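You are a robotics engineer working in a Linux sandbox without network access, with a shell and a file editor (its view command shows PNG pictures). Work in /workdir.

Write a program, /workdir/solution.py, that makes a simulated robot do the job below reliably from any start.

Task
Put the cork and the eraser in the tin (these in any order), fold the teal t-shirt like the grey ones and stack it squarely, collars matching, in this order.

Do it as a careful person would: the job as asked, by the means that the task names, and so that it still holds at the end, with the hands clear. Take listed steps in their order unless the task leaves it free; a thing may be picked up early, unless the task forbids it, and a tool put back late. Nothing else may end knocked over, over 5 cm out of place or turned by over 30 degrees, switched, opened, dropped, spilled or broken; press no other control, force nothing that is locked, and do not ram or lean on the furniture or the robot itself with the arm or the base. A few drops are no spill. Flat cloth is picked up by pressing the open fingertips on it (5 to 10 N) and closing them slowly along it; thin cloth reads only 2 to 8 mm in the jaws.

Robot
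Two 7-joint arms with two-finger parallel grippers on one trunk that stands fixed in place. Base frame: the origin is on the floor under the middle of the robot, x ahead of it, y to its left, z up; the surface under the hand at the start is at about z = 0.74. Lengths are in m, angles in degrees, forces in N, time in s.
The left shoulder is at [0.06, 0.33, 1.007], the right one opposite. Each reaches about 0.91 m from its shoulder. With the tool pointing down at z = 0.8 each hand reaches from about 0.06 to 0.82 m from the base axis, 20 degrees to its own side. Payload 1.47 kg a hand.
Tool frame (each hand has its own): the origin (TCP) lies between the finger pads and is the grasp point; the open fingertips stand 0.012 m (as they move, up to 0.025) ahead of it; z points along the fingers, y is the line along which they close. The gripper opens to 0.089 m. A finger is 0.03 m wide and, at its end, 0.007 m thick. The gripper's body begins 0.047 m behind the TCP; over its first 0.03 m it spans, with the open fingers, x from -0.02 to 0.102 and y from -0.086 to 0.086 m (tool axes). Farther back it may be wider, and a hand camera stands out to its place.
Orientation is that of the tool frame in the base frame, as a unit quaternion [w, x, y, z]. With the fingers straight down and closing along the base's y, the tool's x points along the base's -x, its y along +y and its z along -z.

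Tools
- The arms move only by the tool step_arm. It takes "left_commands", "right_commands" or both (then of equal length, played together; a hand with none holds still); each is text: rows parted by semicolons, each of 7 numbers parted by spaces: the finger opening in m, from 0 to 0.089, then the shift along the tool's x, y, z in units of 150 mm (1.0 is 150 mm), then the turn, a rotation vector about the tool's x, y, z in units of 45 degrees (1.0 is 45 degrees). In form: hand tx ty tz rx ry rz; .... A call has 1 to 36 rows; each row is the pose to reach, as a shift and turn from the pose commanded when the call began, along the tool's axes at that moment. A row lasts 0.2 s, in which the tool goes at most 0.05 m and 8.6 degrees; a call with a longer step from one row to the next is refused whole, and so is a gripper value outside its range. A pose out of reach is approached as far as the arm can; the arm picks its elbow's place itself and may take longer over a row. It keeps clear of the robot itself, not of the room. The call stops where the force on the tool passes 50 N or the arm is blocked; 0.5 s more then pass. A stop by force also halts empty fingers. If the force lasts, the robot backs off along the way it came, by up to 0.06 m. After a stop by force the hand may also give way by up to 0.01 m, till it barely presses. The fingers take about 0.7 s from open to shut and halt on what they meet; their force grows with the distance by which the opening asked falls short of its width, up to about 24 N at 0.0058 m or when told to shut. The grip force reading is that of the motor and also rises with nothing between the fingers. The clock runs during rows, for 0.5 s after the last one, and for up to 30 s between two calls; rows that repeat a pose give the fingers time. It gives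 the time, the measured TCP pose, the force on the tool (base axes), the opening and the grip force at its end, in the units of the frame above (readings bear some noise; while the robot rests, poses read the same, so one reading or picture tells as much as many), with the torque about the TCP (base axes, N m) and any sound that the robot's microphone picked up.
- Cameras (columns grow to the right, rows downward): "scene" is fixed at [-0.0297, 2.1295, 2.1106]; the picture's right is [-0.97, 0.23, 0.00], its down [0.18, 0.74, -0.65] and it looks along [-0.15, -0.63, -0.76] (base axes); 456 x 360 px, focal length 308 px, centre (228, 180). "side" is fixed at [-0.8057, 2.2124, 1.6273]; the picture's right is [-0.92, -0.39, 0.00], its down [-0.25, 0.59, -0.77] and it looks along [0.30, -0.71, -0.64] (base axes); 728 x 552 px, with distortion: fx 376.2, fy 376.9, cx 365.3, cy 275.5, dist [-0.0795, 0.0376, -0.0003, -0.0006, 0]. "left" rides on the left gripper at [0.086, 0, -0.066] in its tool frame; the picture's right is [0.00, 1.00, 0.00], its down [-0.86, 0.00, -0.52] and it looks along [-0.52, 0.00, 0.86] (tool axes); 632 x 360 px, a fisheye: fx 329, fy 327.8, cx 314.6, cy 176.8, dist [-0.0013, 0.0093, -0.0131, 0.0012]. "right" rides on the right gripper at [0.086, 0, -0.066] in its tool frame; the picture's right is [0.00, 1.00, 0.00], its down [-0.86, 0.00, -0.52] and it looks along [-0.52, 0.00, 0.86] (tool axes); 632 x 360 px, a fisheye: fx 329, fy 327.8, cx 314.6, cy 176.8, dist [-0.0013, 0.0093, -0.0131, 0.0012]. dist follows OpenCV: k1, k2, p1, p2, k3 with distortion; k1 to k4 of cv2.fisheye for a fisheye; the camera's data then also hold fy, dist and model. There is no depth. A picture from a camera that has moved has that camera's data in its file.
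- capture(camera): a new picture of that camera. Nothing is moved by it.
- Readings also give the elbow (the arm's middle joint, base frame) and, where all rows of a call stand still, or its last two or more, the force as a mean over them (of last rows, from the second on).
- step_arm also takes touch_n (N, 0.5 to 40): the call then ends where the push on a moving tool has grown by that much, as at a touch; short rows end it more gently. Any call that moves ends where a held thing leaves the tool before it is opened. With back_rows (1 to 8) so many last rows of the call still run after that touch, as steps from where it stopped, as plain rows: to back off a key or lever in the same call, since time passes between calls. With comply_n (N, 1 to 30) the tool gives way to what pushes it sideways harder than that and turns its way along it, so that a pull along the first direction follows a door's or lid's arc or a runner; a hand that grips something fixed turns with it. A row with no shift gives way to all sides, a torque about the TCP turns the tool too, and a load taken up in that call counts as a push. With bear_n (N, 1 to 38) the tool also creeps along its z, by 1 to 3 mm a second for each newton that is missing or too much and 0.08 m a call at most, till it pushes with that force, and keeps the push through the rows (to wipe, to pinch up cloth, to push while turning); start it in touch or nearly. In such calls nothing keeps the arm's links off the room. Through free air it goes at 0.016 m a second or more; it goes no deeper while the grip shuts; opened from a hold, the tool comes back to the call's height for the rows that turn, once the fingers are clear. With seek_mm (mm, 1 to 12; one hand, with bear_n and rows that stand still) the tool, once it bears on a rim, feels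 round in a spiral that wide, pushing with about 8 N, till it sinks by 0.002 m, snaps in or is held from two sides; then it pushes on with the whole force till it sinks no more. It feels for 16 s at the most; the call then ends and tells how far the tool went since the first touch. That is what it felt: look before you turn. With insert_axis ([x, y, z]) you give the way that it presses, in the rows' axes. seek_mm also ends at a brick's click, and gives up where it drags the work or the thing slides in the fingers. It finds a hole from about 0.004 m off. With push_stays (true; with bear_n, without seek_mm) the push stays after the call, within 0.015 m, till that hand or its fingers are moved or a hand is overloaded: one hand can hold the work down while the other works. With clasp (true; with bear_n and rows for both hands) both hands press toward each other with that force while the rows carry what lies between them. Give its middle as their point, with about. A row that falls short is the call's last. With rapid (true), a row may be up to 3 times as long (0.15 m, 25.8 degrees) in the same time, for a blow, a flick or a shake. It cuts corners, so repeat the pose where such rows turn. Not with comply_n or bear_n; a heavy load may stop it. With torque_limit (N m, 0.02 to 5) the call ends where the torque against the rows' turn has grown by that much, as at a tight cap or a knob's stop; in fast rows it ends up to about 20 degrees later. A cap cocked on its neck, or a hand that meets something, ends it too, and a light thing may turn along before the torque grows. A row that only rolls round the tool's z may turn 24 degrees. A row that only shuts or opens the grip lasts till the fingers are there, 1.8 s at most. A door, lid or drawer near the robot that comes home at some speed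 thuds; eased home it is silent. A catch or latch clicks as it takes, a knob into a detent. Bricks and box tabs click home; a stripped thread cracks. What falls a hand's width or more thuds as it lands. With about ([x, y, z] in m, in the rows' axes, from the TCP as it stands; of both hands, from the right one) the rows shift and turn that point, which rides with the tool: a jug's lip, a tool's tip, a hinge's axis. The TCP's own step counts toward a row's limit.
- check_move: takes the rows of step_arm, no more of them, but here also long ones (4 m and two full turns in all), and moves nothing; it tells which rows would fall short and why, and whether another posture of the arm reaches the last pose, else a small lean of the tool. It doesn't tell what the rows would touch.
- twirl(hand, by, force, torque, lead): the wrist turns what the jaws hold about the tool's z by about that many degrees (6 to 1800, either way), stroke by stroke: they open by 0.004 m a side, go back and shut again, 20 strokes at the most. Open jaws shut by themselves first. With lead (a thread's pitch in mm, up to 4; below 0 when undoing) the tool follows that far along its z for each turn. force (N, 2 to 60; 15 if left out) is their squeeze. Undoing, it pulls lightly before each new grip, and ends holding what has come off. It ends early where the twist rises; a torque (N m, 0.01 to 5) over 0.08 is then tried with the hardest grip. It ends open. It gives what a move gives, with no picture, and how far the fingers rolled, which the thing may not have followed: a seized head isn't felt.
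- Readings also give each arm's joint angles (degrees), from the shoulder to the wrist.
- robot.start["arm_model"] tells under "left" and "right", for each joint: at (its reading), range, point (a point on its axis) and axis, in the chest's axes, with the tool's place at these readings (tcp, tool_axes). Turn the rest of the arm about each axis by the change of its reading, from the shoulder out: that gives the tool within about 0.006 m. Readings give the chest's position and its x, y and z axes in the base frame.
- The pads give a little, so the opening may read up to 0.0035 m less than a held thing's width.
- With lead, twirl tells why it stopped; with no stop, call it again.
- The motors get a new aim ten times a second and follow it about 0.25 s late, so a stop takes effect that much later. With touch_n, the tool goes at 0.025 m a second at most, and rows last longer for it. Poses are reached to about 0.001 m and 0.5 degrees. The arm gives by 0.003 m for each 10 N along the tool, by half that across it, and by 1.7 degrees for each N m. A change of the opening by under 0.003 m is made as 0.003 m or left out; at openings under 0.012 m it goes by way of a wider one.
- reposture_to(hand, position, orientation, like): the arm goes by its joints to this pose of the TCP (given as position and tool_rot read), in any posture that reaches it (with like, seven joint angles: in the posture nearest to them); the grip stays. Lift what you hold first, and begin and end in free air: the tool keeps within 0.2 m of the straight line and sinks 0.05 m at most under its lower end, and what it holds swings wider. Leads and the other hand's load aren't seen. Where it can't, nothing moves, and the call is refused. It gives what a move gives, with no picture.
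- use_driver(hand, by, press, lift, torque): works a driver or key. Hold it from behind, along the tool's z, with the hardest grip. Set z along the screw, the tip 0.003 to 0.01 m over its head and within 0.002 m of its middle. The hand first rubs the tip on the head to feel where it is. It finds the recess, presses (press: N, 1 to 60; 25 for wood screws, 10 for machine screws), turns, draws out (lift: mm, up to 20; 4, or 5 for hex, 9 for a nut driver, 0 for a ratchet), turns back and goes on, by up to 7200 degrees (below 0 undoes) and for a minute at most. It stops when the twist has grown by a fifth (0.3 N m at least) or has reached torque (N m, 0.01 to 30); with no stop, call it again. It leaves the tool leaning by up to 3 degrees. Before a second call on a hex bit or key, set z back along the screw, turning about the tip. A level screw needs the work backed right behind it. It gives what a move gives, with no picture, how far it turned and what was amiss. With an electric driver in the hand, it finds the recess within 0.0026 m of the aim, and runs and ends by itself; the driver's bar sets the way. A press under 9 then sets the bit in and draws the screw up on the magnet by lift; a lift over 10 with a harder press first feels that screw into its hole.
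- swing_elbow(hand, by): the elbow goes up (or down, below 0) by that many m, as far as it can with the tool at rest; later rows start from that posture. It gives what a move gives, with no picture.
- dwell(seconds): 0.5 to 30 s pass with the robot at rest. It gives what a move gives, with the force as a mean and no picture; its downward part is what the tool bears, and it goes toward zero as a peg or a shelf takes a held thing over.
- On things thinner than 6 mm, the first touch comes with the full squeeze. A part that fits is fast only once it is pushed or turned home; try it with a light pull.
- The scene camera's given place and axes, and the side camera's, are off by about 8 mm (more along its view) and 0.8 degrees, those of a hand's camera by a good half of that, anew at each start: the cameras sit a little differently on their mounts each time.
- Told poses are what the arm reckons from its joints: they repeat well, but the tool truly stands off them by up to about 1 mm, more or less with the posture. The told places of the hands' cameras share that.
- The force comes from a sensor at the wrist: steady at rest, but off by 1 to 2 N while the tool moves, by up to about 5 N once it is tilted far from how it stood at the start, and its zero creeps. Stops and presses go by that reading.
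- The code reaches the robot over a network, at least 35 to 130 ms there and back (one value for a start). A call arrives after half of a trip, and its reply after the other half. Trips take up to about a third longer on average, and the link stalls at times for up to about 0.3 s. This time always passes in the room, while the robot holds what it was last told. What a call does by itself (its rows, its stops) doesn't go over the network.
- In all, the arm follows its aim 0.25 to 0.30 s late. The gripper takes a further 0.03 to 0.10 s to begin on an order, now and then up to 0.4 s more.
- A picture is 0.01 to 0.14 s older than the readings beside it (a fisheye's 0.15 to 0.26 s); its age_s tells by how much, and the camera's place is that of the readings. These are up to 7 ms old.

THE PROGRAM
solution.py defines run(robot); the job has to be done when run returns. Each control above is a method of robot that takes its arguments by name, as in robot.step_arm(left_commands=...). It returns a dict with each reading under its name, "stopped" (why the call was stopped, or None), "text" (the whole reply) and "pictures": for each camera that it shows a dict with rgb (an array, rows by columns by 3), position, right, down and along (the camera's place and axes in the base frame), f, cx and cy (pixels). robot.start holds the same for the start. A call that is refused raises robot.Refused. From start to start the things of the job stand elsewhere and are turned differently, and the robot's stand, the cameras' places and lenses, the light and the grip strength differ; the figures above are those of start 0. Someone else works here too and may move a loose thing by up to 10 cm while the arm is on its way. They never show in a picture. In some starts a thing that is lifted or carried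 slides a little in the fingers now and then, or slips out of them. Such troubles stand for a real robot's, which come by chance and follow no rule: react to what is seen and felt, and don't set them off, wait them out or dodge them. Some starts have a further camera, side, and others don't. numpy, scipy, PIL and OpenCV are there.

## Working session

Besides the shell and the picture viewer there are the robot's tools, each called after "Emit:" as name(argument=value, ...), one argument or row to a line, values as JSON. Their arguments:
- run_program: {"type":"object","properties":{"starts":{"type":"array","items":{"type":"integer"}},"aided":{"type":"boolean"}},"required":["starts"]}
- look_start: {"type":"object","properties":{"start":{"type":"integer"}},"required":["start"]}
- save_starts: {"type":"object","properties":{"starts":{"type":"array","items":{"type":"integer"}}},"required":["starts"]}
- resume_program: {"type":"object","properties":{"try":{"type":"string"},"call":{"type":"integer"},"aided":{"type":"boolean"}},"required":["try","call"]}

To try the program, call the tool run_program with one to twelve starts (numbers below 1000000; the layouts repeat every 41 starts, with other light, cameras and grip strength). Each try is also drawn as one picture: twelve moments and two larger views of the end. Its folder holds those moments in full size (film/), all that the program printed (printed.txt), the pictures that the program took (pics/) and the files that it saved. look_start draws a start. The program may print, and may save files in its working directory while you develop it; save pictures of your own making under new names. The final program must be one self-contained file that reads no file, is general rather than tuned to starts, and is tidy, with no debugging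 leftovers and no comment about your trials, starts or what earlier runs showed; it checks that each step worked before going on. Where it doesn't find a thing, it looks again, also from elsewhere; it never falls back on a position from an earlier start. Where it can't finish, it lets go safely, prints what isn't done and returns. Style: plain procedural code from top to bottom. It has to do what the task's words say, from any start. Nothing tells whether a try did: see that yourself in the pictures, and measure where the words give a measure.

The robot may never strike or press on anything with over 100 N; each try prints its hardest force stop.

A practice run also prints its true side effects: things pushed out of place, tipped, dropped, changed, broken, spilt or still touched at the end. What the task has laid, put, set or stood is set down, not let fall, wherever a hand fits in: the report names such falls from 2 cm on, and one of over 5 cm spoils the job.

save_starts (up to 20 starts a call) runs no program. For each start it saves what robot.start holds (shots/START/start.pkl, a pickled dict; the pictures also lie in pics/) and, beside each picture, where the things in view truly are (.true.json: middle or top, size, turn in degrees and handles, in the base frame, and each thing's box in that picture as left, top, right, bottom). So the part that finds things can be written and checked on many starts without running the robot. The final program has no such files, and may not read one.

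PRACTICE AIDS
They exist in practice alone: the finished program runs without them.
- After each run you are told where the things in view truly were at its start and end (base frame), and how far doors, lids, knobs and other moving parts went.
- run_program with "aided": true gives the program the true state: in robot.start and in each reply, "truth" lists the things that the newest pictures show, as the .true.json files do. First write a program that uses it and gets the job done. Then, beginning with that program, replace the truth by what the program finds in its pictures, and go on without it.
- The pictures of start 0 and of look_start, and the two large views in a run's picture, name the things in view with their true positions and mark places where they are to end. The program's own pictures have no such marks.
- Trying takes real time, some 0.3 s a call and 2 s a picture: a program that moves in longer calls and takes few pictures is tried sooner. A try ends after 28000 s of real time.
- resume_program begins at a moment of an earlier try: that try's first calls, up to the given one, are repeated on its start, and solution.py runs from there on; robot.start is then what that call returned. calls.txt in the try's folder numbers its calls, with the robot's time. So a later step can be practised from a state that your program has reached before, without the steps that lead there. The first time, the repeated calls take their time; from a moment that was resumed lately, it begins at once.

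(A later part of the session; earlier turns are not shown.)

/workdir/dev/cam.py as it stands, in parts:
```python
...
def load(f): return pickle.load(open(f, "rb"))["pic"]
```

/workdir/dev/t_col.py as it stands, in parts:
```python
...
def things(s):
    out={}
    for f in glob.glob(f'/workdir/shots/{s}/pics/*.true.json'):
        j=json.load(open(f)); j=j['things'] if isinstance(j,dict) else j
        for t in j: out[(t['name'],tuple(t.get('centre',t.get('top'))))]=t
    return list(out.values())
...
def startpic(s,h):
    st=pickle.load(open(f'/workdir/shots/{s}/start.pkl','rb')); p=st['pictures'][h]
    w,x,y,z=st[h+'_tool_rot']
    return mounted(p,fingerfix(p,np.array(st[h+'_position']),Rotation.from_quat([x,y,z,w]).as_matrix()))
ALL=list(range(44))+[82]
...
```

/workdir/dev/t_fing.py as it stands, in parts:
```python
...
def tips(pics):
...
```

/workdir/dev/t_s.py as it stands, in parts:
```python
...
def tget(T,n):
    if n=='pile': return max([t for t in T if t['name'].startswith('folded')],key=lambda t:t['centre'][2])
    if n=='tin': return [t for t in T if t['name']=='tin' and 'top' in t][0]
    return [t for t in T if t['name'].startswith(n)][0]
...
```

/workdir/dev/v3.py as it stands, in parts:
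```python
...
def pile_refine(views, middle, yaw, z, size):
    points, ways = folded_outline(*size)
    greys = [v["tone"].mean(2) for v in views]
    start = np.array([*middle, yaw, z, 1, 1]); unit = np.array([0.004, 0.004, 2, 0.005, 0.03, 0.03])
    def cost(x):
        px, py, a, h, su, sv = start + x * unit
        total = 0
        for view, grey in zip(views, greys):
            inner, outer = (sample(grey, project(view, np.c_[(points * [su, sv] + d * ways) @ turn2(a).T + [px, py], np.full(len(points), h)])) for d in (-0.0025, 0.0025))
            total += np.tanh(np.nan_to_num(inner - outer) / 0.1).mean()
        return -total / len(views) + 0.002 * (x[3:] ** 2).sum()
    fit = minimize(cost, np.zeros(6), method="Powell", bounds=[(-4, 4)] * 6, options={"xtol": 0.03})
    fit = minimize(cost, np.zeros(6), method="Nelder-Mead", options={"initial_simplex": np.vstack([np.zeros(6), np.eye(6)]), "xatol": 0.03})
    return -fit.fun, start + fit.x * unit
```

View /workdir/dev/m.jpg

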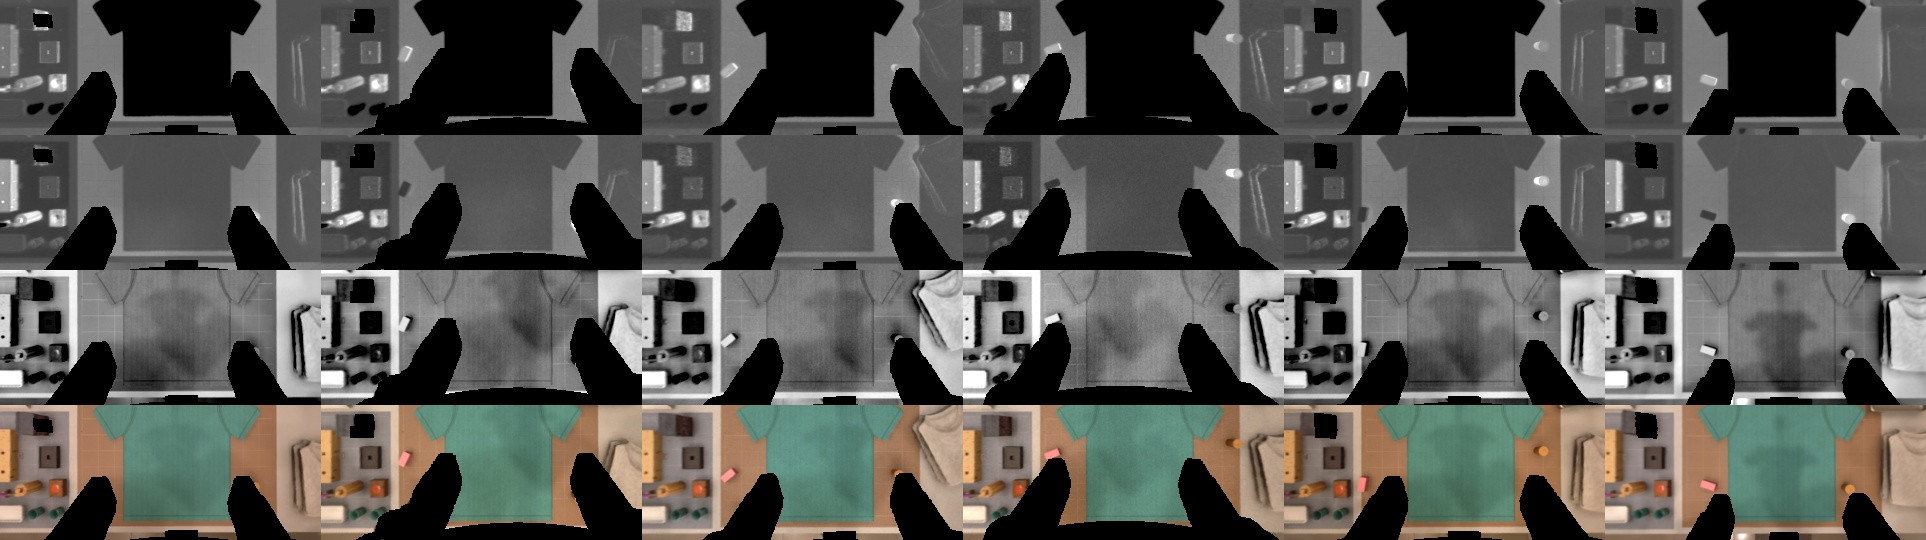

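```bash
mkdir -p /workdir/src && cd /workdir/src && cat > a_motion.py <<'EOF'
"""Put the cork and the eraser in the tin, then fold the teal t-shirt and stack it on the grey ones.

The shirt lies face down. Its sleeves and sides are folded in, its upper half is laid over the
lower one, and the bundle is turned on the mat and drawn onto the pile by both hands.
Lengths are in m, angles in degrees, places in the base frame.
"""

import cv2
import numpy as np
from scipy.ndimage import map_coordinates
from scipy.optimize import least_squares, minimize
from scipy.spatial.transform import Rotation

HANDS = ("left", "right")
OPEN = 0.089
TABLE = 0.7405
UP = np.array([0.0, 0.0, 1.0])
CAMERA = np.array([0.086, 0.0, -0.066])
REST = {"left": np.array([0.3, 0.42, 1.05]), "right": np.array([0.36, -0.27, 1.03])}

arm = {}
room = {}


class Stuck(Exception):
    """The job cannot go on."""


# ---------------------------------------------------------------- geometry

def rot(axis, angle):
    return Rotation.from_euler(axis, angle, degrees=True).as_matrix()


def flat(angle):
    """Turn in the table's plane: its columns point along the angle and to the left of it."""
    return rot("z", angle)[:2, :2]


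def heading(way):
    return np.degrees(np.arctan2(way[1], way[0]))


def wrap(angle, period=360):
    return (angle + period / 2) % period - period / 2


def above(xy, height):
    return np.array([xy[0], xy[1], TABLE + height])


def down(yaw, pitch=0.0):
    """Fingers down and closing across yaw; the camera is on the side opposite to yaw, and pitch swings the fingers there."""
    return rot("z", yaw) @ np.diag([-1.0, 1.0, -1.0]) @ rot("y", pitch)


def finger_length(opening):
    return np.interp(opening, [0, 0.02, 0.04, 0.06, OPEN], [0.0245, 0.025, 0.0238, 0.021, 0.012])


def pose(tips, axes, opening):
    """The tool's place, axes and opening that put the middle of the fingertips at tips."""
    return tips - axes[:, 2] * finger_length(opening), axes, opening


def tips_of(hand):
    return arm[hand]["place"] + arm[hand]["axes"][:, 2] * finger_length(arm[hand]["width"])


def here(hand, shift=(0, 0, 0), opening=None):
    """The hand's present pose, shifted or with another opening."""
    now = arm[hand]
    return now["place"] + shift, now["axes"], now["asked"] if opening is None else opening


def spaced(ways, step=0.04, turn=7.0):
    """Rows through each hand's poses, the hands keeping pace with each other."""
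    rows = {hand: [poses[0]] for hand, poses in ways.items()}
    for i in range(1, len(next(iter(ways.values())))):
        legs = {hand: (w[i][0] - w[i - 1][0], Rotation.from_matrix(w[i - 1][1].T @ w[i][1]).as_rotvec()) for hand, w in ways.items()}
        n = int(max(max(np.linalg.norm(d) / step, np.degrees(np.linalg.norm(r)) / turn) for d, r in legs.values())) + 1
        for hand, (d, r) in legs.items():
            place, axes, opening = ways[hand][i - 1]
            change = ways[hand][i][2] - opening
            rows[hand] += [(place + f * d, axes @ Rotation.from_rotvec(f * r).as_matrix(), opening + f * change) for f in np.arange(1, n + 1) / n]
    return rows


# ---------------------------------------------------------------- the arms' postures

def shoulder(hand):
    return room["chest"] + arm[hand]["model"]["point"][0]


def forward(hand, joints):
    """For each posture: the tool's place and axes, and a point and the axis of each joint."""
    model = arm[hand]["model"]
    turn, shift = np.tile(np.eye(3), (len(joints), 1, 1)), np.tile(room["chest"], (len(joints), 1))
    points, axes = [], []
    for i in range(7):
        axis, point = np.array(model["axis"][i]), np.array(model["point"][i])
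        points.append(turn @ point + shift)
        axes.append(turn @ axis)
        turn = turn @ Rotation.from_rotvec(np.radians(joints[:, i, None] - model["at"][i]) * axis).as_matrix()
        shift = points[-1] - turn @ point
    return turn @ model["tcp"] + shift, turn @ np.transpose(model["tool_axes"]), np.stack(points, 1), np.stack(axes, 1)


def solve(hand, joints, goal, steps):
    """The nearest postures that reach the goal, and by how much each misses it."""
    for i in range(steps + 1):
        place, tool, points, axes = forward(hand, joints)
        error = np.hstack([goal[0] - place, Rotation.from_matrix(goal[1] @ tool.transpose(0, 2, 1)).as_rotvec()])
        if i < steps:
            jacobian = np.concatenate([np.cross(axes, place[:, None] - points), axes], 2)
            change = np.degrees(jacobian @ np.linalg.solve(jacobian.transpose(0, 2, 1) @ jacobian + 2e-4 * np.eye(6), error[..., None]))[..., 0]
            joints = joints + change / np.maximum(1, np.abs(change).max(1, keepdims=True) / 25)
    return joints, np.linalg.norm(error[:, :3], axis=1) + 0.1 * np.linalg.norm(error[:, 3:], axis=1)


def balls(hand, joints):
    """Centres and radii of balls that fill the arm."""
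    place, tool, p, a = forward(hand, joints)
    sign = 1 if hand == "left" else -1
    bulge = p[:, 3] + 0.1 * sign * a[:, 3]
    waist = p[:, 4] - 0.18 * a[:, 4] * np.sign((a[:, 4] * (p[:, 4] - p[:, 3])).sum(1, keepdims=True))
    parts = [(p[:, 0], 0.06), ((p[:, 0] + p[:, 2]) / 2, 0.055), (p[:, 2], 0.05), (p[:, 3], 0.05), (bulge, 0.052),
             (0.6 * bulge + 0.4 * waist + 0.025 * sign * a[:, 3], 0.052), (waist, 0.05), ((waist + p[:, 4]) / 2, 0.05),
             (p[:, 4], 0.05), (p[:, 4] + 0.05 * sign * a[:, 5], 0.045), (p[:, 4] - 0.03 * sign * a[:, 5], 0.045),
             (p[:, 6] - 0.1 * tool[:, :, 2], 0.05), (p[:, 6], 0.045), (place + tool @ [0, 0.04, -0.08], 0.035),
             (place + tool @ [0, -0.04, -0.08], 0.035), (place + tool @ CAMERA, 0.02)]
    return np.stack([centre for centre, _ in parts], 1), np.array([radius for _, radius in parts])


def wall_gap(hand, joints):
    centres, radii = balls(hand, joints)
    return (centres[..., 1] - radii).min(1) - room["wall"]


def arm_gap(first, second):
    """The least distance between two arms' balls over a motion."""
    apart = np.linalg.norm(first[0][:, :, None] - second[0][:, None], axis=3)
    return (apart - first[1][:, None] - second[1]).min()


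def postures(hand, rows):
    """The best postures to begin the rows in, as (fault, merit, joint path); a fault of 0 is none."""
    bearing = heading(rows[0][0] - shoulder(hand)) * (1 if hand == "right" else -1)
    seeds = np.array([[bearing + swing, 25, -swing, 100, 0, 70, wrist] for swing in range(-45, 111, 15) for wrist in (-110, 10, 130)])
    joints, miss = solve(hand, np.vstack([arm[hand]["joints"], seeds]), rows[0], 30)
    joints = wrap(joints[miss < 0.001] - [0, 0, 0, 90, 0, 0, 0]) + [0, 0, 0, 90, 0, 0, 0]
    joints = joints[[i for i in range(len(joints)) if (np.abs(joints[:i] - joints[i]).max(1, initial=0) > 4).all()]]
    if not len(joints):
        return []
    paths, worst = [], 0
    for row in rows:
        joints, miss = solve(hand, joints, row, 3)
        paths.append(joints)
        worst = np.maximum(worst, miss)
    limits, now = np.array(arm[hand]["model"]["range"]), arm[hand]["joints"]
    rated = []
    for path, miss in zip(np.stack(paths, 1), worst):
        on_the_way = wall_gap(hand, np.linspace(now, path[0], 10))
        leeway = np.minimum(path - limits[:, 0], limits[:, 1] - path).min()
        fault = (40 * max(0.04 - wall_gap(hand, path).min(), 0) + 40 * max(min(0.02, on_the_way[0]) - on_the_way.min(), 0)
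                 + max(8 - leeway, 0) / 8 + 400 * max(miss - 0.001, 0))
        merit = forward(hand, path)[2][:, 3, 2].min() - 0.1 * abs(path[0, 4]) / 90 - 0.03 * np.abs(path[0] - now).max() / 90
        rated.append((fault, merit, path))
    return sorted(rated, key=lambda option: option[0] - option[1])[:8]


def plan(ways):
    """The fault of the best postures for the hands' ways, and these postures."""
    rows = spaced(ways, 0.05, 10)
    options = {hand: postures(hand, rows[hand]) if hand in ways else [(0, 0, arm[hand]["joints"][None])] for hand in HANDS}
    bodies = {hand: [balls(hand, path) for _, _, path in options[hand]] for hand in HANDS}
    best = (np.inf, np.inf, None)
    for left, left_body in zip(options["left"], bodies["left"]):
        for right, right_body in zip(options["right"], bodies["right"]):
            fault = left[0] + right[0] + 30 * max(0.035 - arm_gap(left_body, right_body), 0)
            if fault - left[1] - right[1] < best[0]:
                best = (fault - left[1] - right[1], fault, {"left": left[2][0], "right": right[2][0]})
                room["why"] = "gap %.3f wall %.3f faults %.2f %.2f" % (arm_gap(left_body, right_body), wall_gap("right", right[2]).min(), left[0], right[0])  #DEV
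    return best[1:]


# ---------------------------------------------------------------- moving

def note(reply):
    for hand in HANDS:
        if hand + "_position" in reply:
            w, x, y, z = reply[hand + "_tool_rot"]
            arm[hand].update(place=np.array(reply[hand + "_position"], float), axes=Rotation.from_quat([x, y, z, w]).as_matrix(),
                             joints=np.array(reply[hand + "_joint angles"], float), width=reply[hand + "_gripper_width"])
    dev_note(reply)  #DEV
    return reply


def row_text(hand, rows):
    place, axes = arm[hand]["place"], arm[hand]["axes"]
    numbers = [(np.clip(g, 0, OPEN), *(axes.T @ (p - place) / 0.15), *(Rotation.from_matrix(axes.T @ a).as_rotvec(degrees=True) / 45)) for p, a, g in rows]
    return "; ".join(" ".join(f"{n:.5f}" for n in row) for row in numbers)


def play(robot, rows, **options):
    """Run the rows. False if the robot stopped or fell short."""
    count = len(next(iter(rows.values())))
    for part in np.array_split(np.arange(count), (count + 35) // 36):
        texts = {hand + "_commands": row_text(hand, [rows[hand][i] for i in part]) for hand in rows}
        reply = note(robot.step_arm(**texts, **options))
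        for hand in rows:
            arm[hand]["asked"] = rows[hand][part[-1]][2]
        short = max(np.linalg.norm(arm[hand]["place"] - rows[hand][part[-1]][0]) for hand in rows)
        if reply["stopped"] or (short > 0.009 and "bear_n" not in options):
            log("play ended: short %.4f" % short, (reply["stopped"] or "")[:150])  #DEV
            return False
    return True


def move(robot, ways, step=0.04, turn=7.0, wait=0, **options):
    """Move the hands on straight lines through their poses, and stay for wait rows."""
    rows = spaced({hand: [here(hand), *poses] for hand, poses in ways.items()}, step, turn)
    return play(robot, {hand: r[1:] + r[-1:] * wait for hand, r in rows.items()}, **options)


def rise(robot, hands, height=0.12):
    low = [hand for hand in hands if tips_of(hand)[2] < TABLE + height - 0.02]
    if low:
        move(robot, {hand: [here(hand, (TABLE + height - tips_of(hand)[2]) * UP)] for hand in low})


def reposture(robot, hand, goal, joints):
    x, y, z, w = Rotation.from_matrix(goal[1]).as_quat()
    try:
        reply = robot.reposture_to(hand=hand, position=goal[0].tolist(), orientation=[float(w), float(x), float(y), float(z)], like=joints.tolist())
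    except robot.Refused as why:
        log("refused", hand, why)  #DEV
        return False
    note(reply)
    return np.linalg.norm(arm[hand]["place"] - goal[0]) < 0.01


def rest(robot, hand):
    """Take a hand out of the way."""
    if np.linalg.norm(arm[hand]["place"] - REST[hand]) > 0.02:
        rise(robot, [hand])
        goal = (REST[hand], down(90 if hand == "left" else -90), arm[hand]["asked"])
        joints = plan({hand: [goal]})[1]
        if joints is not None:
            reposture(robot, hand, goal, joints[hand])


def get_ready(robot, ways):
    """Bring the hands to the first pose of their ways, in postures that suit the whole ways."""
    rise(robot, ways)
    for attempt in range(2):
        fault, joints = plan(ways)
        log("plan", list(ways), "%.2f" % fault, room.get("why"))  #DEV
        if joints is None:
            break
        def room_to_move(first):
            second = HANDS[first == "left"]
            swing = {hand: balls(hand, np.linspace(arm[hand]["joints"], joints[hand], 10)) for hand in HANDS}
            return min(arm_gap(swing[first], (swing[second][0][:1], swing[second][1])), arm_gap(swing[second], (swing[first][0][-1:], swing[first][1])))
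        order = sorted(ways, key=room_to_move, reverse=True)
        if attempt or room_to_move(order[0]) > 0.01:
            if all(reposture(robot, hand, ways[hand][0], joints[hand]) for hand in order):
                return
        for hand in HANDS:
            if len(ways) == 2 or hand not in ways:
                rest(robot, hand)
    raise Stuck("the arms do not reach the place")


def leaning(hand, tips, axes, about):
    """The axes, tipped about the given level axis just so far that the arm reaches the tips."""
    about = about * np.sign(about @ np.cross(tips - shoulder(hand), UP))
    for angle in range(46):
        tipped = Rotation.from_rotvec(about * angle, degrees=True).as_matrix() @ axes
        back = shoulder(hand) - tips + 0.272 * tipped[:, 2]
        along = back @ tipped[:, 2]
        if np.hypot(np.linalg.norm(back - along * tipped[:, 2]) - 0.076, along) < 0.625:
            break
    return tipped, angle

EOF
cat > b_vision.py <<'EOF'

# ---------------------------------------------------------------- cameras

def mounted(picture, fix):
    """The picture with its camera corrected by fix, a shift and a turn in the camera's axes."""
    axes = np.stack([picture["right"], picture["down"], picture["along"]], 1)
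    return dict(picture, eye=picture["position"] + axes @ fix[:3], axes=axes @ Rotation.from_rotvec(fix[3:]).as_matrix())


def bend(view, angle):
    return np.polyval([*view["dist"][::-1], 1], angle * angle)


def project(view, points):
    x, y, z = np.moveaxis((points - view["eye"]) @ view["axes"], -1, 0)
    radius = np.hypot(x, y) + 1e-12
    angle = np.minimum(np.arctan2(radius, z), 1.3)
    scale = angle * bend(view, angle) / radius
    return np.stack([view["cx"] + view["f"] * scale * x, view["cy"] + view["fy"] * scale * y], -1)


def on_level(view, pixels, height):
    """Where the pixels' rays meet the level at this height over the table."""
    a, b = (pixels[..., 0] - view["cx"]) / view["f"], (pixels[..., 1] - view["cy"]) / view["fy"]
    angle = radius = np.hypot(a, b) + 1e-12
    for _ in range(5):
        angle = radius / bend(view, angle)
    ray = np.stack([a * np.sin(angle) / radius, b * np.sin(angle) / radius, np.cos(angle)], -1) @ view["axes"].T
    return view["eye"] + ray * ((TABLE + height - view["eye"][2]) / np.minimum(ray[..., 2], -0.05))[..., None]


def sample(image, pixels):
    return map_coordinates(image, [pixels[..., 1], pixels[..., 0]], order=1)


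def developed(picture):
    """The picture with its tone, the log of its colours; what the dark fingers hide is NaN."""
    colours = cv2.GaussianBlur(picture["rgb"].astype(np.float32), (0, 0), 0.7)
    light = colours.max(2)
    dark = cv2.morphologyEx((light < 0.42 * np.median(light)).astype(np.uint8), cv2.MORPH_OPEN, np.ones((11, 11), np.uint8))
    tone = np.log(colours + 8)
    tone[cv2.dilate(dark, np.ones((9, 9), np.uint8)) > 0] = np.nan
    clear = cv2.erode(1 - dark, np.ones((15, 15), np.uint8), borderValue=0).astype(float)
    return dict(picture, colours=colours, tone=tone, clear=clear)


def snap(robot, hand):
    picture = robot.capture(camera=hand)["pictures"][hand]
    dev_save(picture, arm[hand]["fix"])  #DEV
    return mounted(developed(picture), arm[hand]["fix"])


def look(robot, xy, yaw=-180, height=0.4, slant=0):
    """A view of the place from above by the right hand's camera."""
    for slant in range(slant, 50, 8):
        axes = down(yaw, 31 + slant)
        eye = above(xy + flat(yaw)[:, 0] * height * np.tan(np.radians(slant)), height)
        ways = {"right": [(eye - axes @ CAMERA, axes, OPEN)]}
        if postures("right", ways["right"]):
            break
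    rest(robot, "left")
    get_ready(robot, ways)
    if arm["right"]["asked"] < OPEN:
        move(robot, {"right": [here("right", opening=OPEN)]})
    return snap(robot, "right")


def plan_view(view, height, middle, yaw, reach, cell):
    """The view's grey tone laid on a level, rows running along yaw, and the place of each cell."""
    steps = np.arange(-round(reach / cell), round(reach / cell) + 1) * cell
    xy = middle + np.stack(np.meshgrid(steps, steps, indexing="ij"), -1) @ flat(yaw).T
    pixels = project(view, np.dstack([xy, np.full(xy.shape[:2], TABLE + height)])).astype(np.float32)
    return cv2.remap(view["tone"].mean(2), pixels[..., 0], pixels[..., 1], cv2.INTER_LINEAR, borderValue=np.nan), xy


def finger_ends(pictures):
    """The pixels of the open fingers' ends, which are dark in all pictures."""
    light = np.max([picture["rgb"].max(2) for picture in pictures], 0).astype(np.float32)
    ends = []
    for left in (110, 400):
        window = cv2.resize(light[200:300, left:left + 120], None, fx=4, fy=4)
        _, labels, stats, _ = cv2.connectedComponentsWithStats((window < 0.45 * np.median(window[:60])).astype(np.uint8))
        if len(stats) < 2:
            return None
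        finger = labels == 1 + stats[1:, cv2.CC_STAT_AREA].argmax()
        top = np.argmax(finger[:-24].sum(1) > 48)
        across = np.flatnonzero(finger[top + 24])
        if not 75 < len(across) < 125:
            return None
        ends.append([left + across.mean() / 4 - 0.375, 199.5 + top / 4])
    return np.array(ends)


def teal_edge(view):
    """The clearly seen pixels of the teal shirt's edge, and each pixel's distance inside that edge."""
    teal = cv2.resize(view["colours"][..., 1] - view["colours"][..., 0], None, fx=3, fy=3) > 1
    contours = cv2.findContours(teal.astype(np.uint8), cv2.RETR_EXTERNAL, cv2.CHAIN_APPROX_NONE)[0]
    inside = np.zeros(teal.shape, np.uint8)
    edge = np.zeros((0, 2))
    if contours:
        contour = max(contours, key=cv2.contourArea)
        cv2.drawContours(inside, [contour], 0, 1, -1)
        edge = (contour[::4, 0] - 1) / 3
    depth = np.minimum(cv2.distanceTransform(inside, cv2.DIST_L2, 0), 900) - np.minimum(cv2.distanceTransform(1 - inside, cv2.DIST_L2, 0), 900)
    depth = cv2.resize(depth - 0.5 * np.sign(depth), view["clear"].shape[::-1], interpolation=cv2.INTER_AREA) / 3
    return edge[sample(view["clear"], edge) > 0.99], depth


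def calibrate(pictures, place, axes):
    """The camera's error on its mount: the fingers have to show where they are, and the shirt alike in all pictures.

    place and axes are the tool's for the first picture.
    """
    edges = [teal_edge(picture) for picture in pictures]
    ends = finger_ends(pictures)
    fingers = place + np.array([[0.0132, -0.0495, 0.012], [0.0132, 0.0495, 0.012]]) @ axes.T
    pairs = [(i, j) for i in range(len(pictures)) for j in range(len(pictures)) if i != j]
    spread = np.repeat([0.004, 0.007] + [0.0005, 0.0015] * len(pictures), 3)

    def landings(x):
        views = [mounted(picture, x[:6] + own) for picture, own in zip(pictures, x[6:].reshape(-1, 6))]
        return [project(views[j], on_level(views[i], edges[i][0], 0.0025)) for i, j in pairs]

    def misfit(x, used):
        parts = [0.4 * np.arcsinh(sample(edges[j][1], pixels[keep])) for (_, j), pixels, keep in zip(pairs, landings(x), used)]
        if ends is not None:
            parts.append((project(mounted(pictures[0], x[:6]), fingers) - ends).ravel() / 0.7)
        return np.concatenate(parts + [x / spread])

    x = np.zeros(len(spread))
    for reach in (25, 3):
        used = [(sample(pictures[j]["clear"], pixels) > 0.99) & (np.abs(sample(edges[j][1], pixels)) < reach) for (_, j), pixels in zip(pairs, landings(x))]
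        x = least_squares(misfit, x, x_scale=spread, args=(used,)).x
    log("calibrated", x[:3] * 1000, np.degrees(x[3:6]), ends is not None)  #DEV
    return x[:6]


# ---------------------------------------------------------------- finding things

def hues(view):
    """How red and how yellow each pixel is."""
    return view["tone"][..., :2] - view["tone"][..., 1:]


def mat_hue(views):
    """The hue of the mat, from a band round the shirt."""
    bands = [hues(view)[np.abs(teal_edge(view)[1] + 14) < 8] for view in views]
    return np.nanmedian(np.concatenate(bands), axis=0)


def spot(view, name, near=None):
    """The middle and the long way of the cork or the eraser: on the mat, or close to near. None if it is not seen."""
    red, yellow = np.moveaxis(np.nan_to_num(hues(view) - room["mat"], nan=-1), -1, 0)
    if name == "cork":
        mask, height = (yellow > 0.2) & (red > -0.03), 0.018
    else:
        mask, height = (red - yellow > 0.24) & (red > 0.06) & (yellow < 0), 0.009
    mask = cv2.morphologyEx(mask.astype(np.uint8), cv2.MORPH_OPEN, np.ones((5, 5), np.uint8))
    like_mat = (np.abs(red) < 0.07) & (np.abs(yellow) < 0.12)
    best = None
    for contour in cv2.findContours(mask, cv2.RETR_EXTERNAL, cv2.CHAIN_APPROX_NONE)[0]:
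        rim = on_level(view, contour[:, 0].astype(float), height)[:, :2].astype(np.float32)
        middle, size, angle = cv2.minAreaRect(rim)
        if not (0.015 < min(size) < 0.042 and max(size) < 0.075 and cv2.contourArea(rim) > 3.5e-4):
            continue
        ring = project(view, above(middle, 0) + [rot("z", a)[:, 0] * 0.045 for a in range(0, 360, 15)])
        close = near is not None and np.linalg.norm(middle - near) < 0.13
        if close or sample(like_mat.astype(float), ring).mean() > 0.25:
            found = {"middle": np.array(middle), "yaw": angle + 90 * (size[1] > size[0]), "rank": close + cv2.contourArea(rim)}
            if best is None or found["rank"] > best["rank"]:
                best = found
    return best


def find_tin(view, near, reach):
    """The middle and the long way of the tin, by the four straight edges of its rim. None if it is not seen."""
    cell, (a, b), best = 0.003, (27, 16), None
    for yaw in range(0, 180, 4):
        grey, xy = plan_view(view, 0.02, near, yaw, reach + 0.09, cell)
        along, across = (slope / np.hypot(slope, 0.08) for slope in np.nan_to_num(np.gradient(grey)))
        ends = cv2.dilate(np.abs(cv2.blur(along, (int(1.6 * b), 1))), np.ones((3, 1), np.uint8))
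        sides = cv2.dilate(np.abs(cv2.blur(across, (1, int(1.6 * a)))), np.ones((1, 3), np.uint8))
        score = (ends[:-2 * a, b:-b] * ends[2 * a:, b:-b] * sides[a:-a, :-2 * b] * sides[a:-a, 2 * b:]) ** 0.25
        i, j = np.unravel_index(score.argmax(), score.shape)
        if score[i, j] > (best["score"] if best else 0.6):
            best = {"middle": xy[i + a, j + b], "yaw": yaw, "score": score[i, j]}
    return best


def folded_outline(length, width):
    """Points round a folded t-shirt and round its collar, and at each the way to the darker side."""
    half = [(-0.5, 0), (-0.5, -0.38), (-0.43, -0.48), (0.39, -0.5), (0.44, -0.33), (0.28, -0.27), (0.2, -0.17), (0.16, -0.06)]
    corners = np.array(half + [(u, -v) for u, v in half[::-1]]) * [length, width]
    points, ways = [], []
    for i, (a, b) in enumerate(zip(corners[:-1], corners[1:])):
        side = np.linalg.norm(b - a)
        count = int(side / (0.0015 if 4 <= i <= 10 else 0.003))
        points += list(np.linspace(a, b, count, endpoint=False))
        ways += [np.array([b[1] - a[1], a[0] - b[0]]) / side] * count
    return np.array(points), np.array(ways)


def find_pile(views, near, reach, size):
    """The top shirt of the pile: its middle, the way to its collar, its size and its height. None if it is not seen.

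    size is a first guess; the height takes two views.
    """
    points, ways = folded_outline(*size)
    cell = 0.003
    border = int(size[0] / 2 / cell) + 3
    kernel = np.zeros((2 * border + 1, 2 * border + 1, 2), np.float32)
    np.add.at(kernel, tuple((np.round(points / cell).astype(int) + border).T), -ways)
    guesses = []
    for yaw in range(-180, 180, 5):
        score = 0
        for view in views:
            grey, xy = plan_view(view, 0.035, near, yaw, reach + 0.12, cell)
            slopes = np.nan_to_num(np.gradient(grey))
            slopes /= np.sqrt((slopes ** 2).sum(0) + 0.012 ** 2)
            score = score + cv2.filter2D(slopes[0], -1, kernel[..., 0]) + cv2.filter2D(slopes[1], -1, kernel[..., 1])
        guesses.append((score.max(), *xy[np.unravel_index(score.argmax(), score.shape)], yaw))
    greys = [view["tone"].mean(2) for view in views]
    unit = np.array([0.004, 0.004, 2, 0.005, 0.03, 0.03])

    def misfit(x, start):
        px, py, yaw, height, *scale = start + x * unit
        match = 0
        for view, grey in zip(views, greys):
            rims = (np.c_[(points * scale + off * ways) @ flat(yaw).T + [px, py], np.full(len(points), TABLE + height)] for off in (-0.0025, 0.0025))
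            light, dark = (sample(grey, project(view, rim)) for rim in rims)
            match += np.tanh(np.nan_to_num(light - dark) / 0.1).mean()
        return 0.002 * (x[3:] ** 2).sum() - match / len(views)

    best = None
    for _, *guess in sorted(guesses)[-5:]:
        start = np.array([*guess, 0.035, 1, 1])
        fit = minimize(misfit, np.zeros(6), (start,), "Nelder-Mead", options={"initial_simplex": np.vstack([np.zeros(6), np.eye(6)]), "xatol": 0.03})
        if -fit.fun > (best["score"] if best else 0.45):
            px, py, yaw, height, *scale = start + fit.x * unit
            best = {"middle": np.array([px, py]), "yaw": wrap(yaw), "height": height, "size": np.multiply(scale, size), "score": -fit.fun}
    return best


def find_wall(view, pile):
    """The y of the wall: the table's long edge beyond the pile, else the pile's own far corner."""
    corner = pile["middle"][1] - np.abs(flat(pile["yaw"])[1]) @ pile["size"] / 2
    grey, xy = plan_view(view, 0, np.array([pile["middle"][0] + 0.1, corner]), 0, 0.22, 0.002)
    edge = np.quantile(np.abs(np.nan_to_num(np.gradient(grey, axis=1))), 0.6, axis=0)
    edge[(xy[0, :, 1] > corner - 0.01) | (xy[0, :, 1] < corner - 0.13)] = 0
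    return xy[0, edge.argmax(), 1] if edge.max() > 0.012 else corner - 0.02


def cloth_outline(views, height):
    return np.concatenate([on_level(view, teal_edge(view)[0], height)[:, :2] for view in views])


def open_shirt(views):
    """The spread shirt in its own frame, whose origin is the middle of the hem and whose yaw points to the collar."""
    rim = cloth_outline(views, 0.0025)
    if len(rim) < 300:
        return None
    yaw = 0.0
    for _ in range(3):
        u, v = (rim @ flat(yaw)).T
        hem, top = np.percentile(u, [2, 99.7])
        body = (u > hem + 0.03) & (u < hem + 0.45 * (top - hem))
        sides = [body & (sign * (v - np.percentile(v[body], [5, 95]).mean()) > 0) for sign in (-1, 1)]
        if min(side.sum() for side in sides) < 20:
            return None
        yaw += np.mean([heading([1, np.polyfit(u[side], v[side], 1)[0]]) for side in sides])
    right, left = (np.median(v[side]) for side in sides)
    origin = np.array([np.median(u[u < hem + 0.01]), (left + right) / 2])
    own = rim @ flat(yaw) - origin
    return {"origin": flat(yaw) @ origin, "yaw": yaw, "length": top - origin[0], "half": (left - right) / 2, "rim": own,
            "cuffs": {sign: own[np.argsort(-sign * own[:, 1])[:3]].mean(0) for sign in (-1, 1)}}

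EOF
cat > /workdir/dev/t_v.py <<'EOF'
import sys,glob,pickle,time
src=open('/workdir/src/a_motion.py').read()+open('/workdir/src/b_vision.py').read()
log=lambda *a:None
exec(src)
from t_s import tget
np.set_printoptions(precision=1,suppress=True,linewidth=200)
for run in sorted(glob.glob('/workdir/runs/024_*'))+['/workdir/runs/023_start7']:
    D={n:pickle.load(open(f'{run}/{n}.pkl','rb')) for n in 'sabcdf'}; T=D['s']['truth']
    P={n:developed(d['pic']) for n,d in D.items()}
    fix=calibrate([P[n] for n in 'sab'],D['s']['p'],D['s']['R'])
    V={n:mounted(p,fix) for n,p in P.items()}
    room['mat']=mat_hue([V[n] for n in 'sab'])
    sh=open_shirt([V[n] for n in 'ab']); oc=np.array(tget(T,'teal')['own_corners'])[:2,:2].mean(0)
    print(run[-7:],'shirt',(sh['origin']-oc)*1000,'%.1f %.4f %.4f'%(sh['yaw'],sh['length'],sh['half']),sh['cuffs'][1]*1000,sh['cuffs'][-1]*1000)
    for nm in ('cork','eraser'):
        t=tget(T,nm); o=[]
        for n in V:
            f=spot(V[n],nm)
            if f: o.append('%s %s %s'%(n,(f['middle']-t['centre'][:2])*1000,int(wrap(f['yaw']-t['yaw'],180)) if nm=='eraser' else ''))
        print('   ',nm,*o)
    p=tget(T,'pile'); o=[]
    for ns in ('c','cd'):
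        f=find_pile([V[n] for n in ns],np.array([0.45,-0.37]),0.2,(0.222,0.182))
        o.append('%s %.2f %s %.1f %s %.3f'%(ns,f['score'],(f['middle']-p['centre'][:2])*1000,f['yaw']-p['yaw']-90,f['size']*1000,f['height']))
    print('    pile',*o,'wall',np.array([find_wall(V[n],f)-oc[1] for n in 'cd'])*1000,'tin',[round(float(x['score']),2) if x else None for x in [find_tin(V[n],np.array([0.65,-0.35]),0.25) for n in 'cda']])
EOF
cd /workdir/dev && python3 t_v.py; python3 - <<'EOF'
import sys; sys.path.insert(0,'/workdir/dev')
from t_col import *
print(set(t['foot_top_z'][0] for s in ALL for t in things(s) if t['name']=='cork'))
EOF
```

```text
_start0 shirt [0.5 0.3] 0.0 0.4482 0.1651 [336.8 258.4] [ 336.  -258.3]
    cork s [ 1.7 -2.4]  a [ 0.2 -1.1]  c [ 2.3 -0.2]  d [-0.6 -5. ] 
    eraser s [-1.2 -0.8] 0 a [-0.4 -0. ] 0
    pile c 0.82 [ 1.6 -0.7] 1.6 [217.9 178. ] 0.034 cd 0.81 [1.  0.1] 1.2 [217.5 177.4] 0.034 wall [-559. -557.] tin [0.75, 0.92, None]
start11 shirt [-0.5  0.1] 0.1 0.4483 0.1649 [335.1 260. ] [ 336.4 -258.5]
    cork d [-1.7  1.3] 
    eraser s [-2.3 -2. ] 2 b [-1.5  1.5] 1
    pile c 0.67 [ 1.9 -0.1] 1.2 [217.8 177.8] 0.035 cd 0.71 [ 0.6 -0.3] 1.1 [219.4 179. ] 0.032 wall [-559.3 -557.3] tin [0.75, 0.96, None]
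start15 shirt [-2.5 -1. ] 0.1 0.4486 0.1656 [335.3 257.4] [ 337.6 -258.2]
    cork s [0.1 0. ]  a [-1.4 -0.8]  b [ 1.7 -0.3]  c [-2.4 -0.6]  d [-1.   1.1] 
    eraser b [-1.6 -1.5] -1
    pile c 0.82 [-0.8 -1.3] 1.8 [217.7 177.6] 0.034 cd 0.80 [-0.7 -0.2] 1.4 [217.8 177.7] 0.034 wall [-560.7 -556.7] tin [0.94, 0.95, None]
start19 shirt [-2.8 -0.4] -0.0 0.4498 0.1652 [336.  259.1] [ 338.4 -259.8]
    cork s [ 2.1 -0.3]  b [-0.4 -1.6]  c [-2.2 -1.9]  d [0.8 0.4] 
    eraser a [-2.1  0.1] -1 b [-1.4 -1. ] 0
    pile c 0.79 [ 0.2 -0.8] 2.2 [216.7 178.8] 0.034 cd 0.78 [-0.3 -0.1] 1.6 [216.6 177.7] 0.035 wall [-559.3 -559.3] tin [0.92, 0.91, None]
_start2 shirt [-1.3 -1.5] 0.3 0.4483 0.1653 [337.2 257.8] [ 334.8 -259.8]
    cork s [ 0.8 -1. ]  a [1.7 3.3]  b [ 1.4 -0.4]  c [-1.2  0.4]  d [1.4 1.3] 
    eraser b [-2.9 -1.4] 0
    pile c 0.82 [ 0.9 -0. ] 1.6 [218.1 177.7] 0.035 cd 0.79 [0.5 0.6] 1.4 [217.3 177. ] 0.036 wall [-558.1 -558.1] tin [0.87, 0.94, None]
start27 shirt [-1.1  1.5] 0.1 0.4458 0.1653 [335.9 257.6] [ 336.8 -259.3]
    cork s [1.2 0.5]  a [-1.7  0.5]  b [ 0.8 -1. ]  c [-1.4 -0.2]  d [-0.3  0.3] 
    eraser a [-2.2  2.3] 0 b [-0.9  1.7] 0
    pile c 0.77 [0.1 2.8] 1.0 [215.9 182.9] 0.037 cd 0.80 [ 0.1 -0.3] 1.1 [217.3 177.5] 0.035 wall [-558.3 -558.3] tin [0.88, 0.96, None]
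start30 shirt [-1.  -0.5] -0.1 0.4491 0.1651 [336.5 260.1] [ 336.3 -258.4]
    cork b [114.6 721.7]  c [-3.6 -0.3]  d [-2.   0.5] 
    eraser s [-3.3  2.4] -8 b [-0.6  1.5] 0
    pile c 0.71 [ 1.5 -1.4] 1.5 [218.6 178.3] 0.034 cd 0.75 [ 0.7 -0.4] 1.2 [218.9 178.5] 0.033 wall [-560.8 -530.8] tin [0.83, 0.96, None]
start36 shirt [-1.9 -3.5] 0.4 0.4488 0.1655 [336.7 257.2] [ 335.  -259.8]
    cork a [-1.3 -2.1] 
    eraser s [-0.7 -5.3] -9
    pile c 0.77 [-1.1 -0.3] 1.8 [219.3 179.1] 0.034 cd 0.78 [-1.3  0.2] 1.6 [218.4 179. ] 0.034 wall [-560.6 -558.6] tin [0.69, 0.95, None]
_start7 shirt [-0.3 -0.4] 0.2 0.4486 0.1658 [337.8 258.6] [ 336.6 -259.4]
    cork s [ 2.4 -0.8]  a [-0.9  1.5]  c [-1.1 -0.9]  d [-1.   0.6] 
    eraser s [-0.3 -4.3] 6 b [-0.2 -0.9] 0
    pile c 0.67 [ 0. -1.] 1.5 [220.4 179. ] 0.030 cd 0.74 [ 0.  -0.9] 1.2 [220.5 178.1] 0.031 wall [-551.6 -559.6] tin [0.95, 0.96, None]
{0.74}
```

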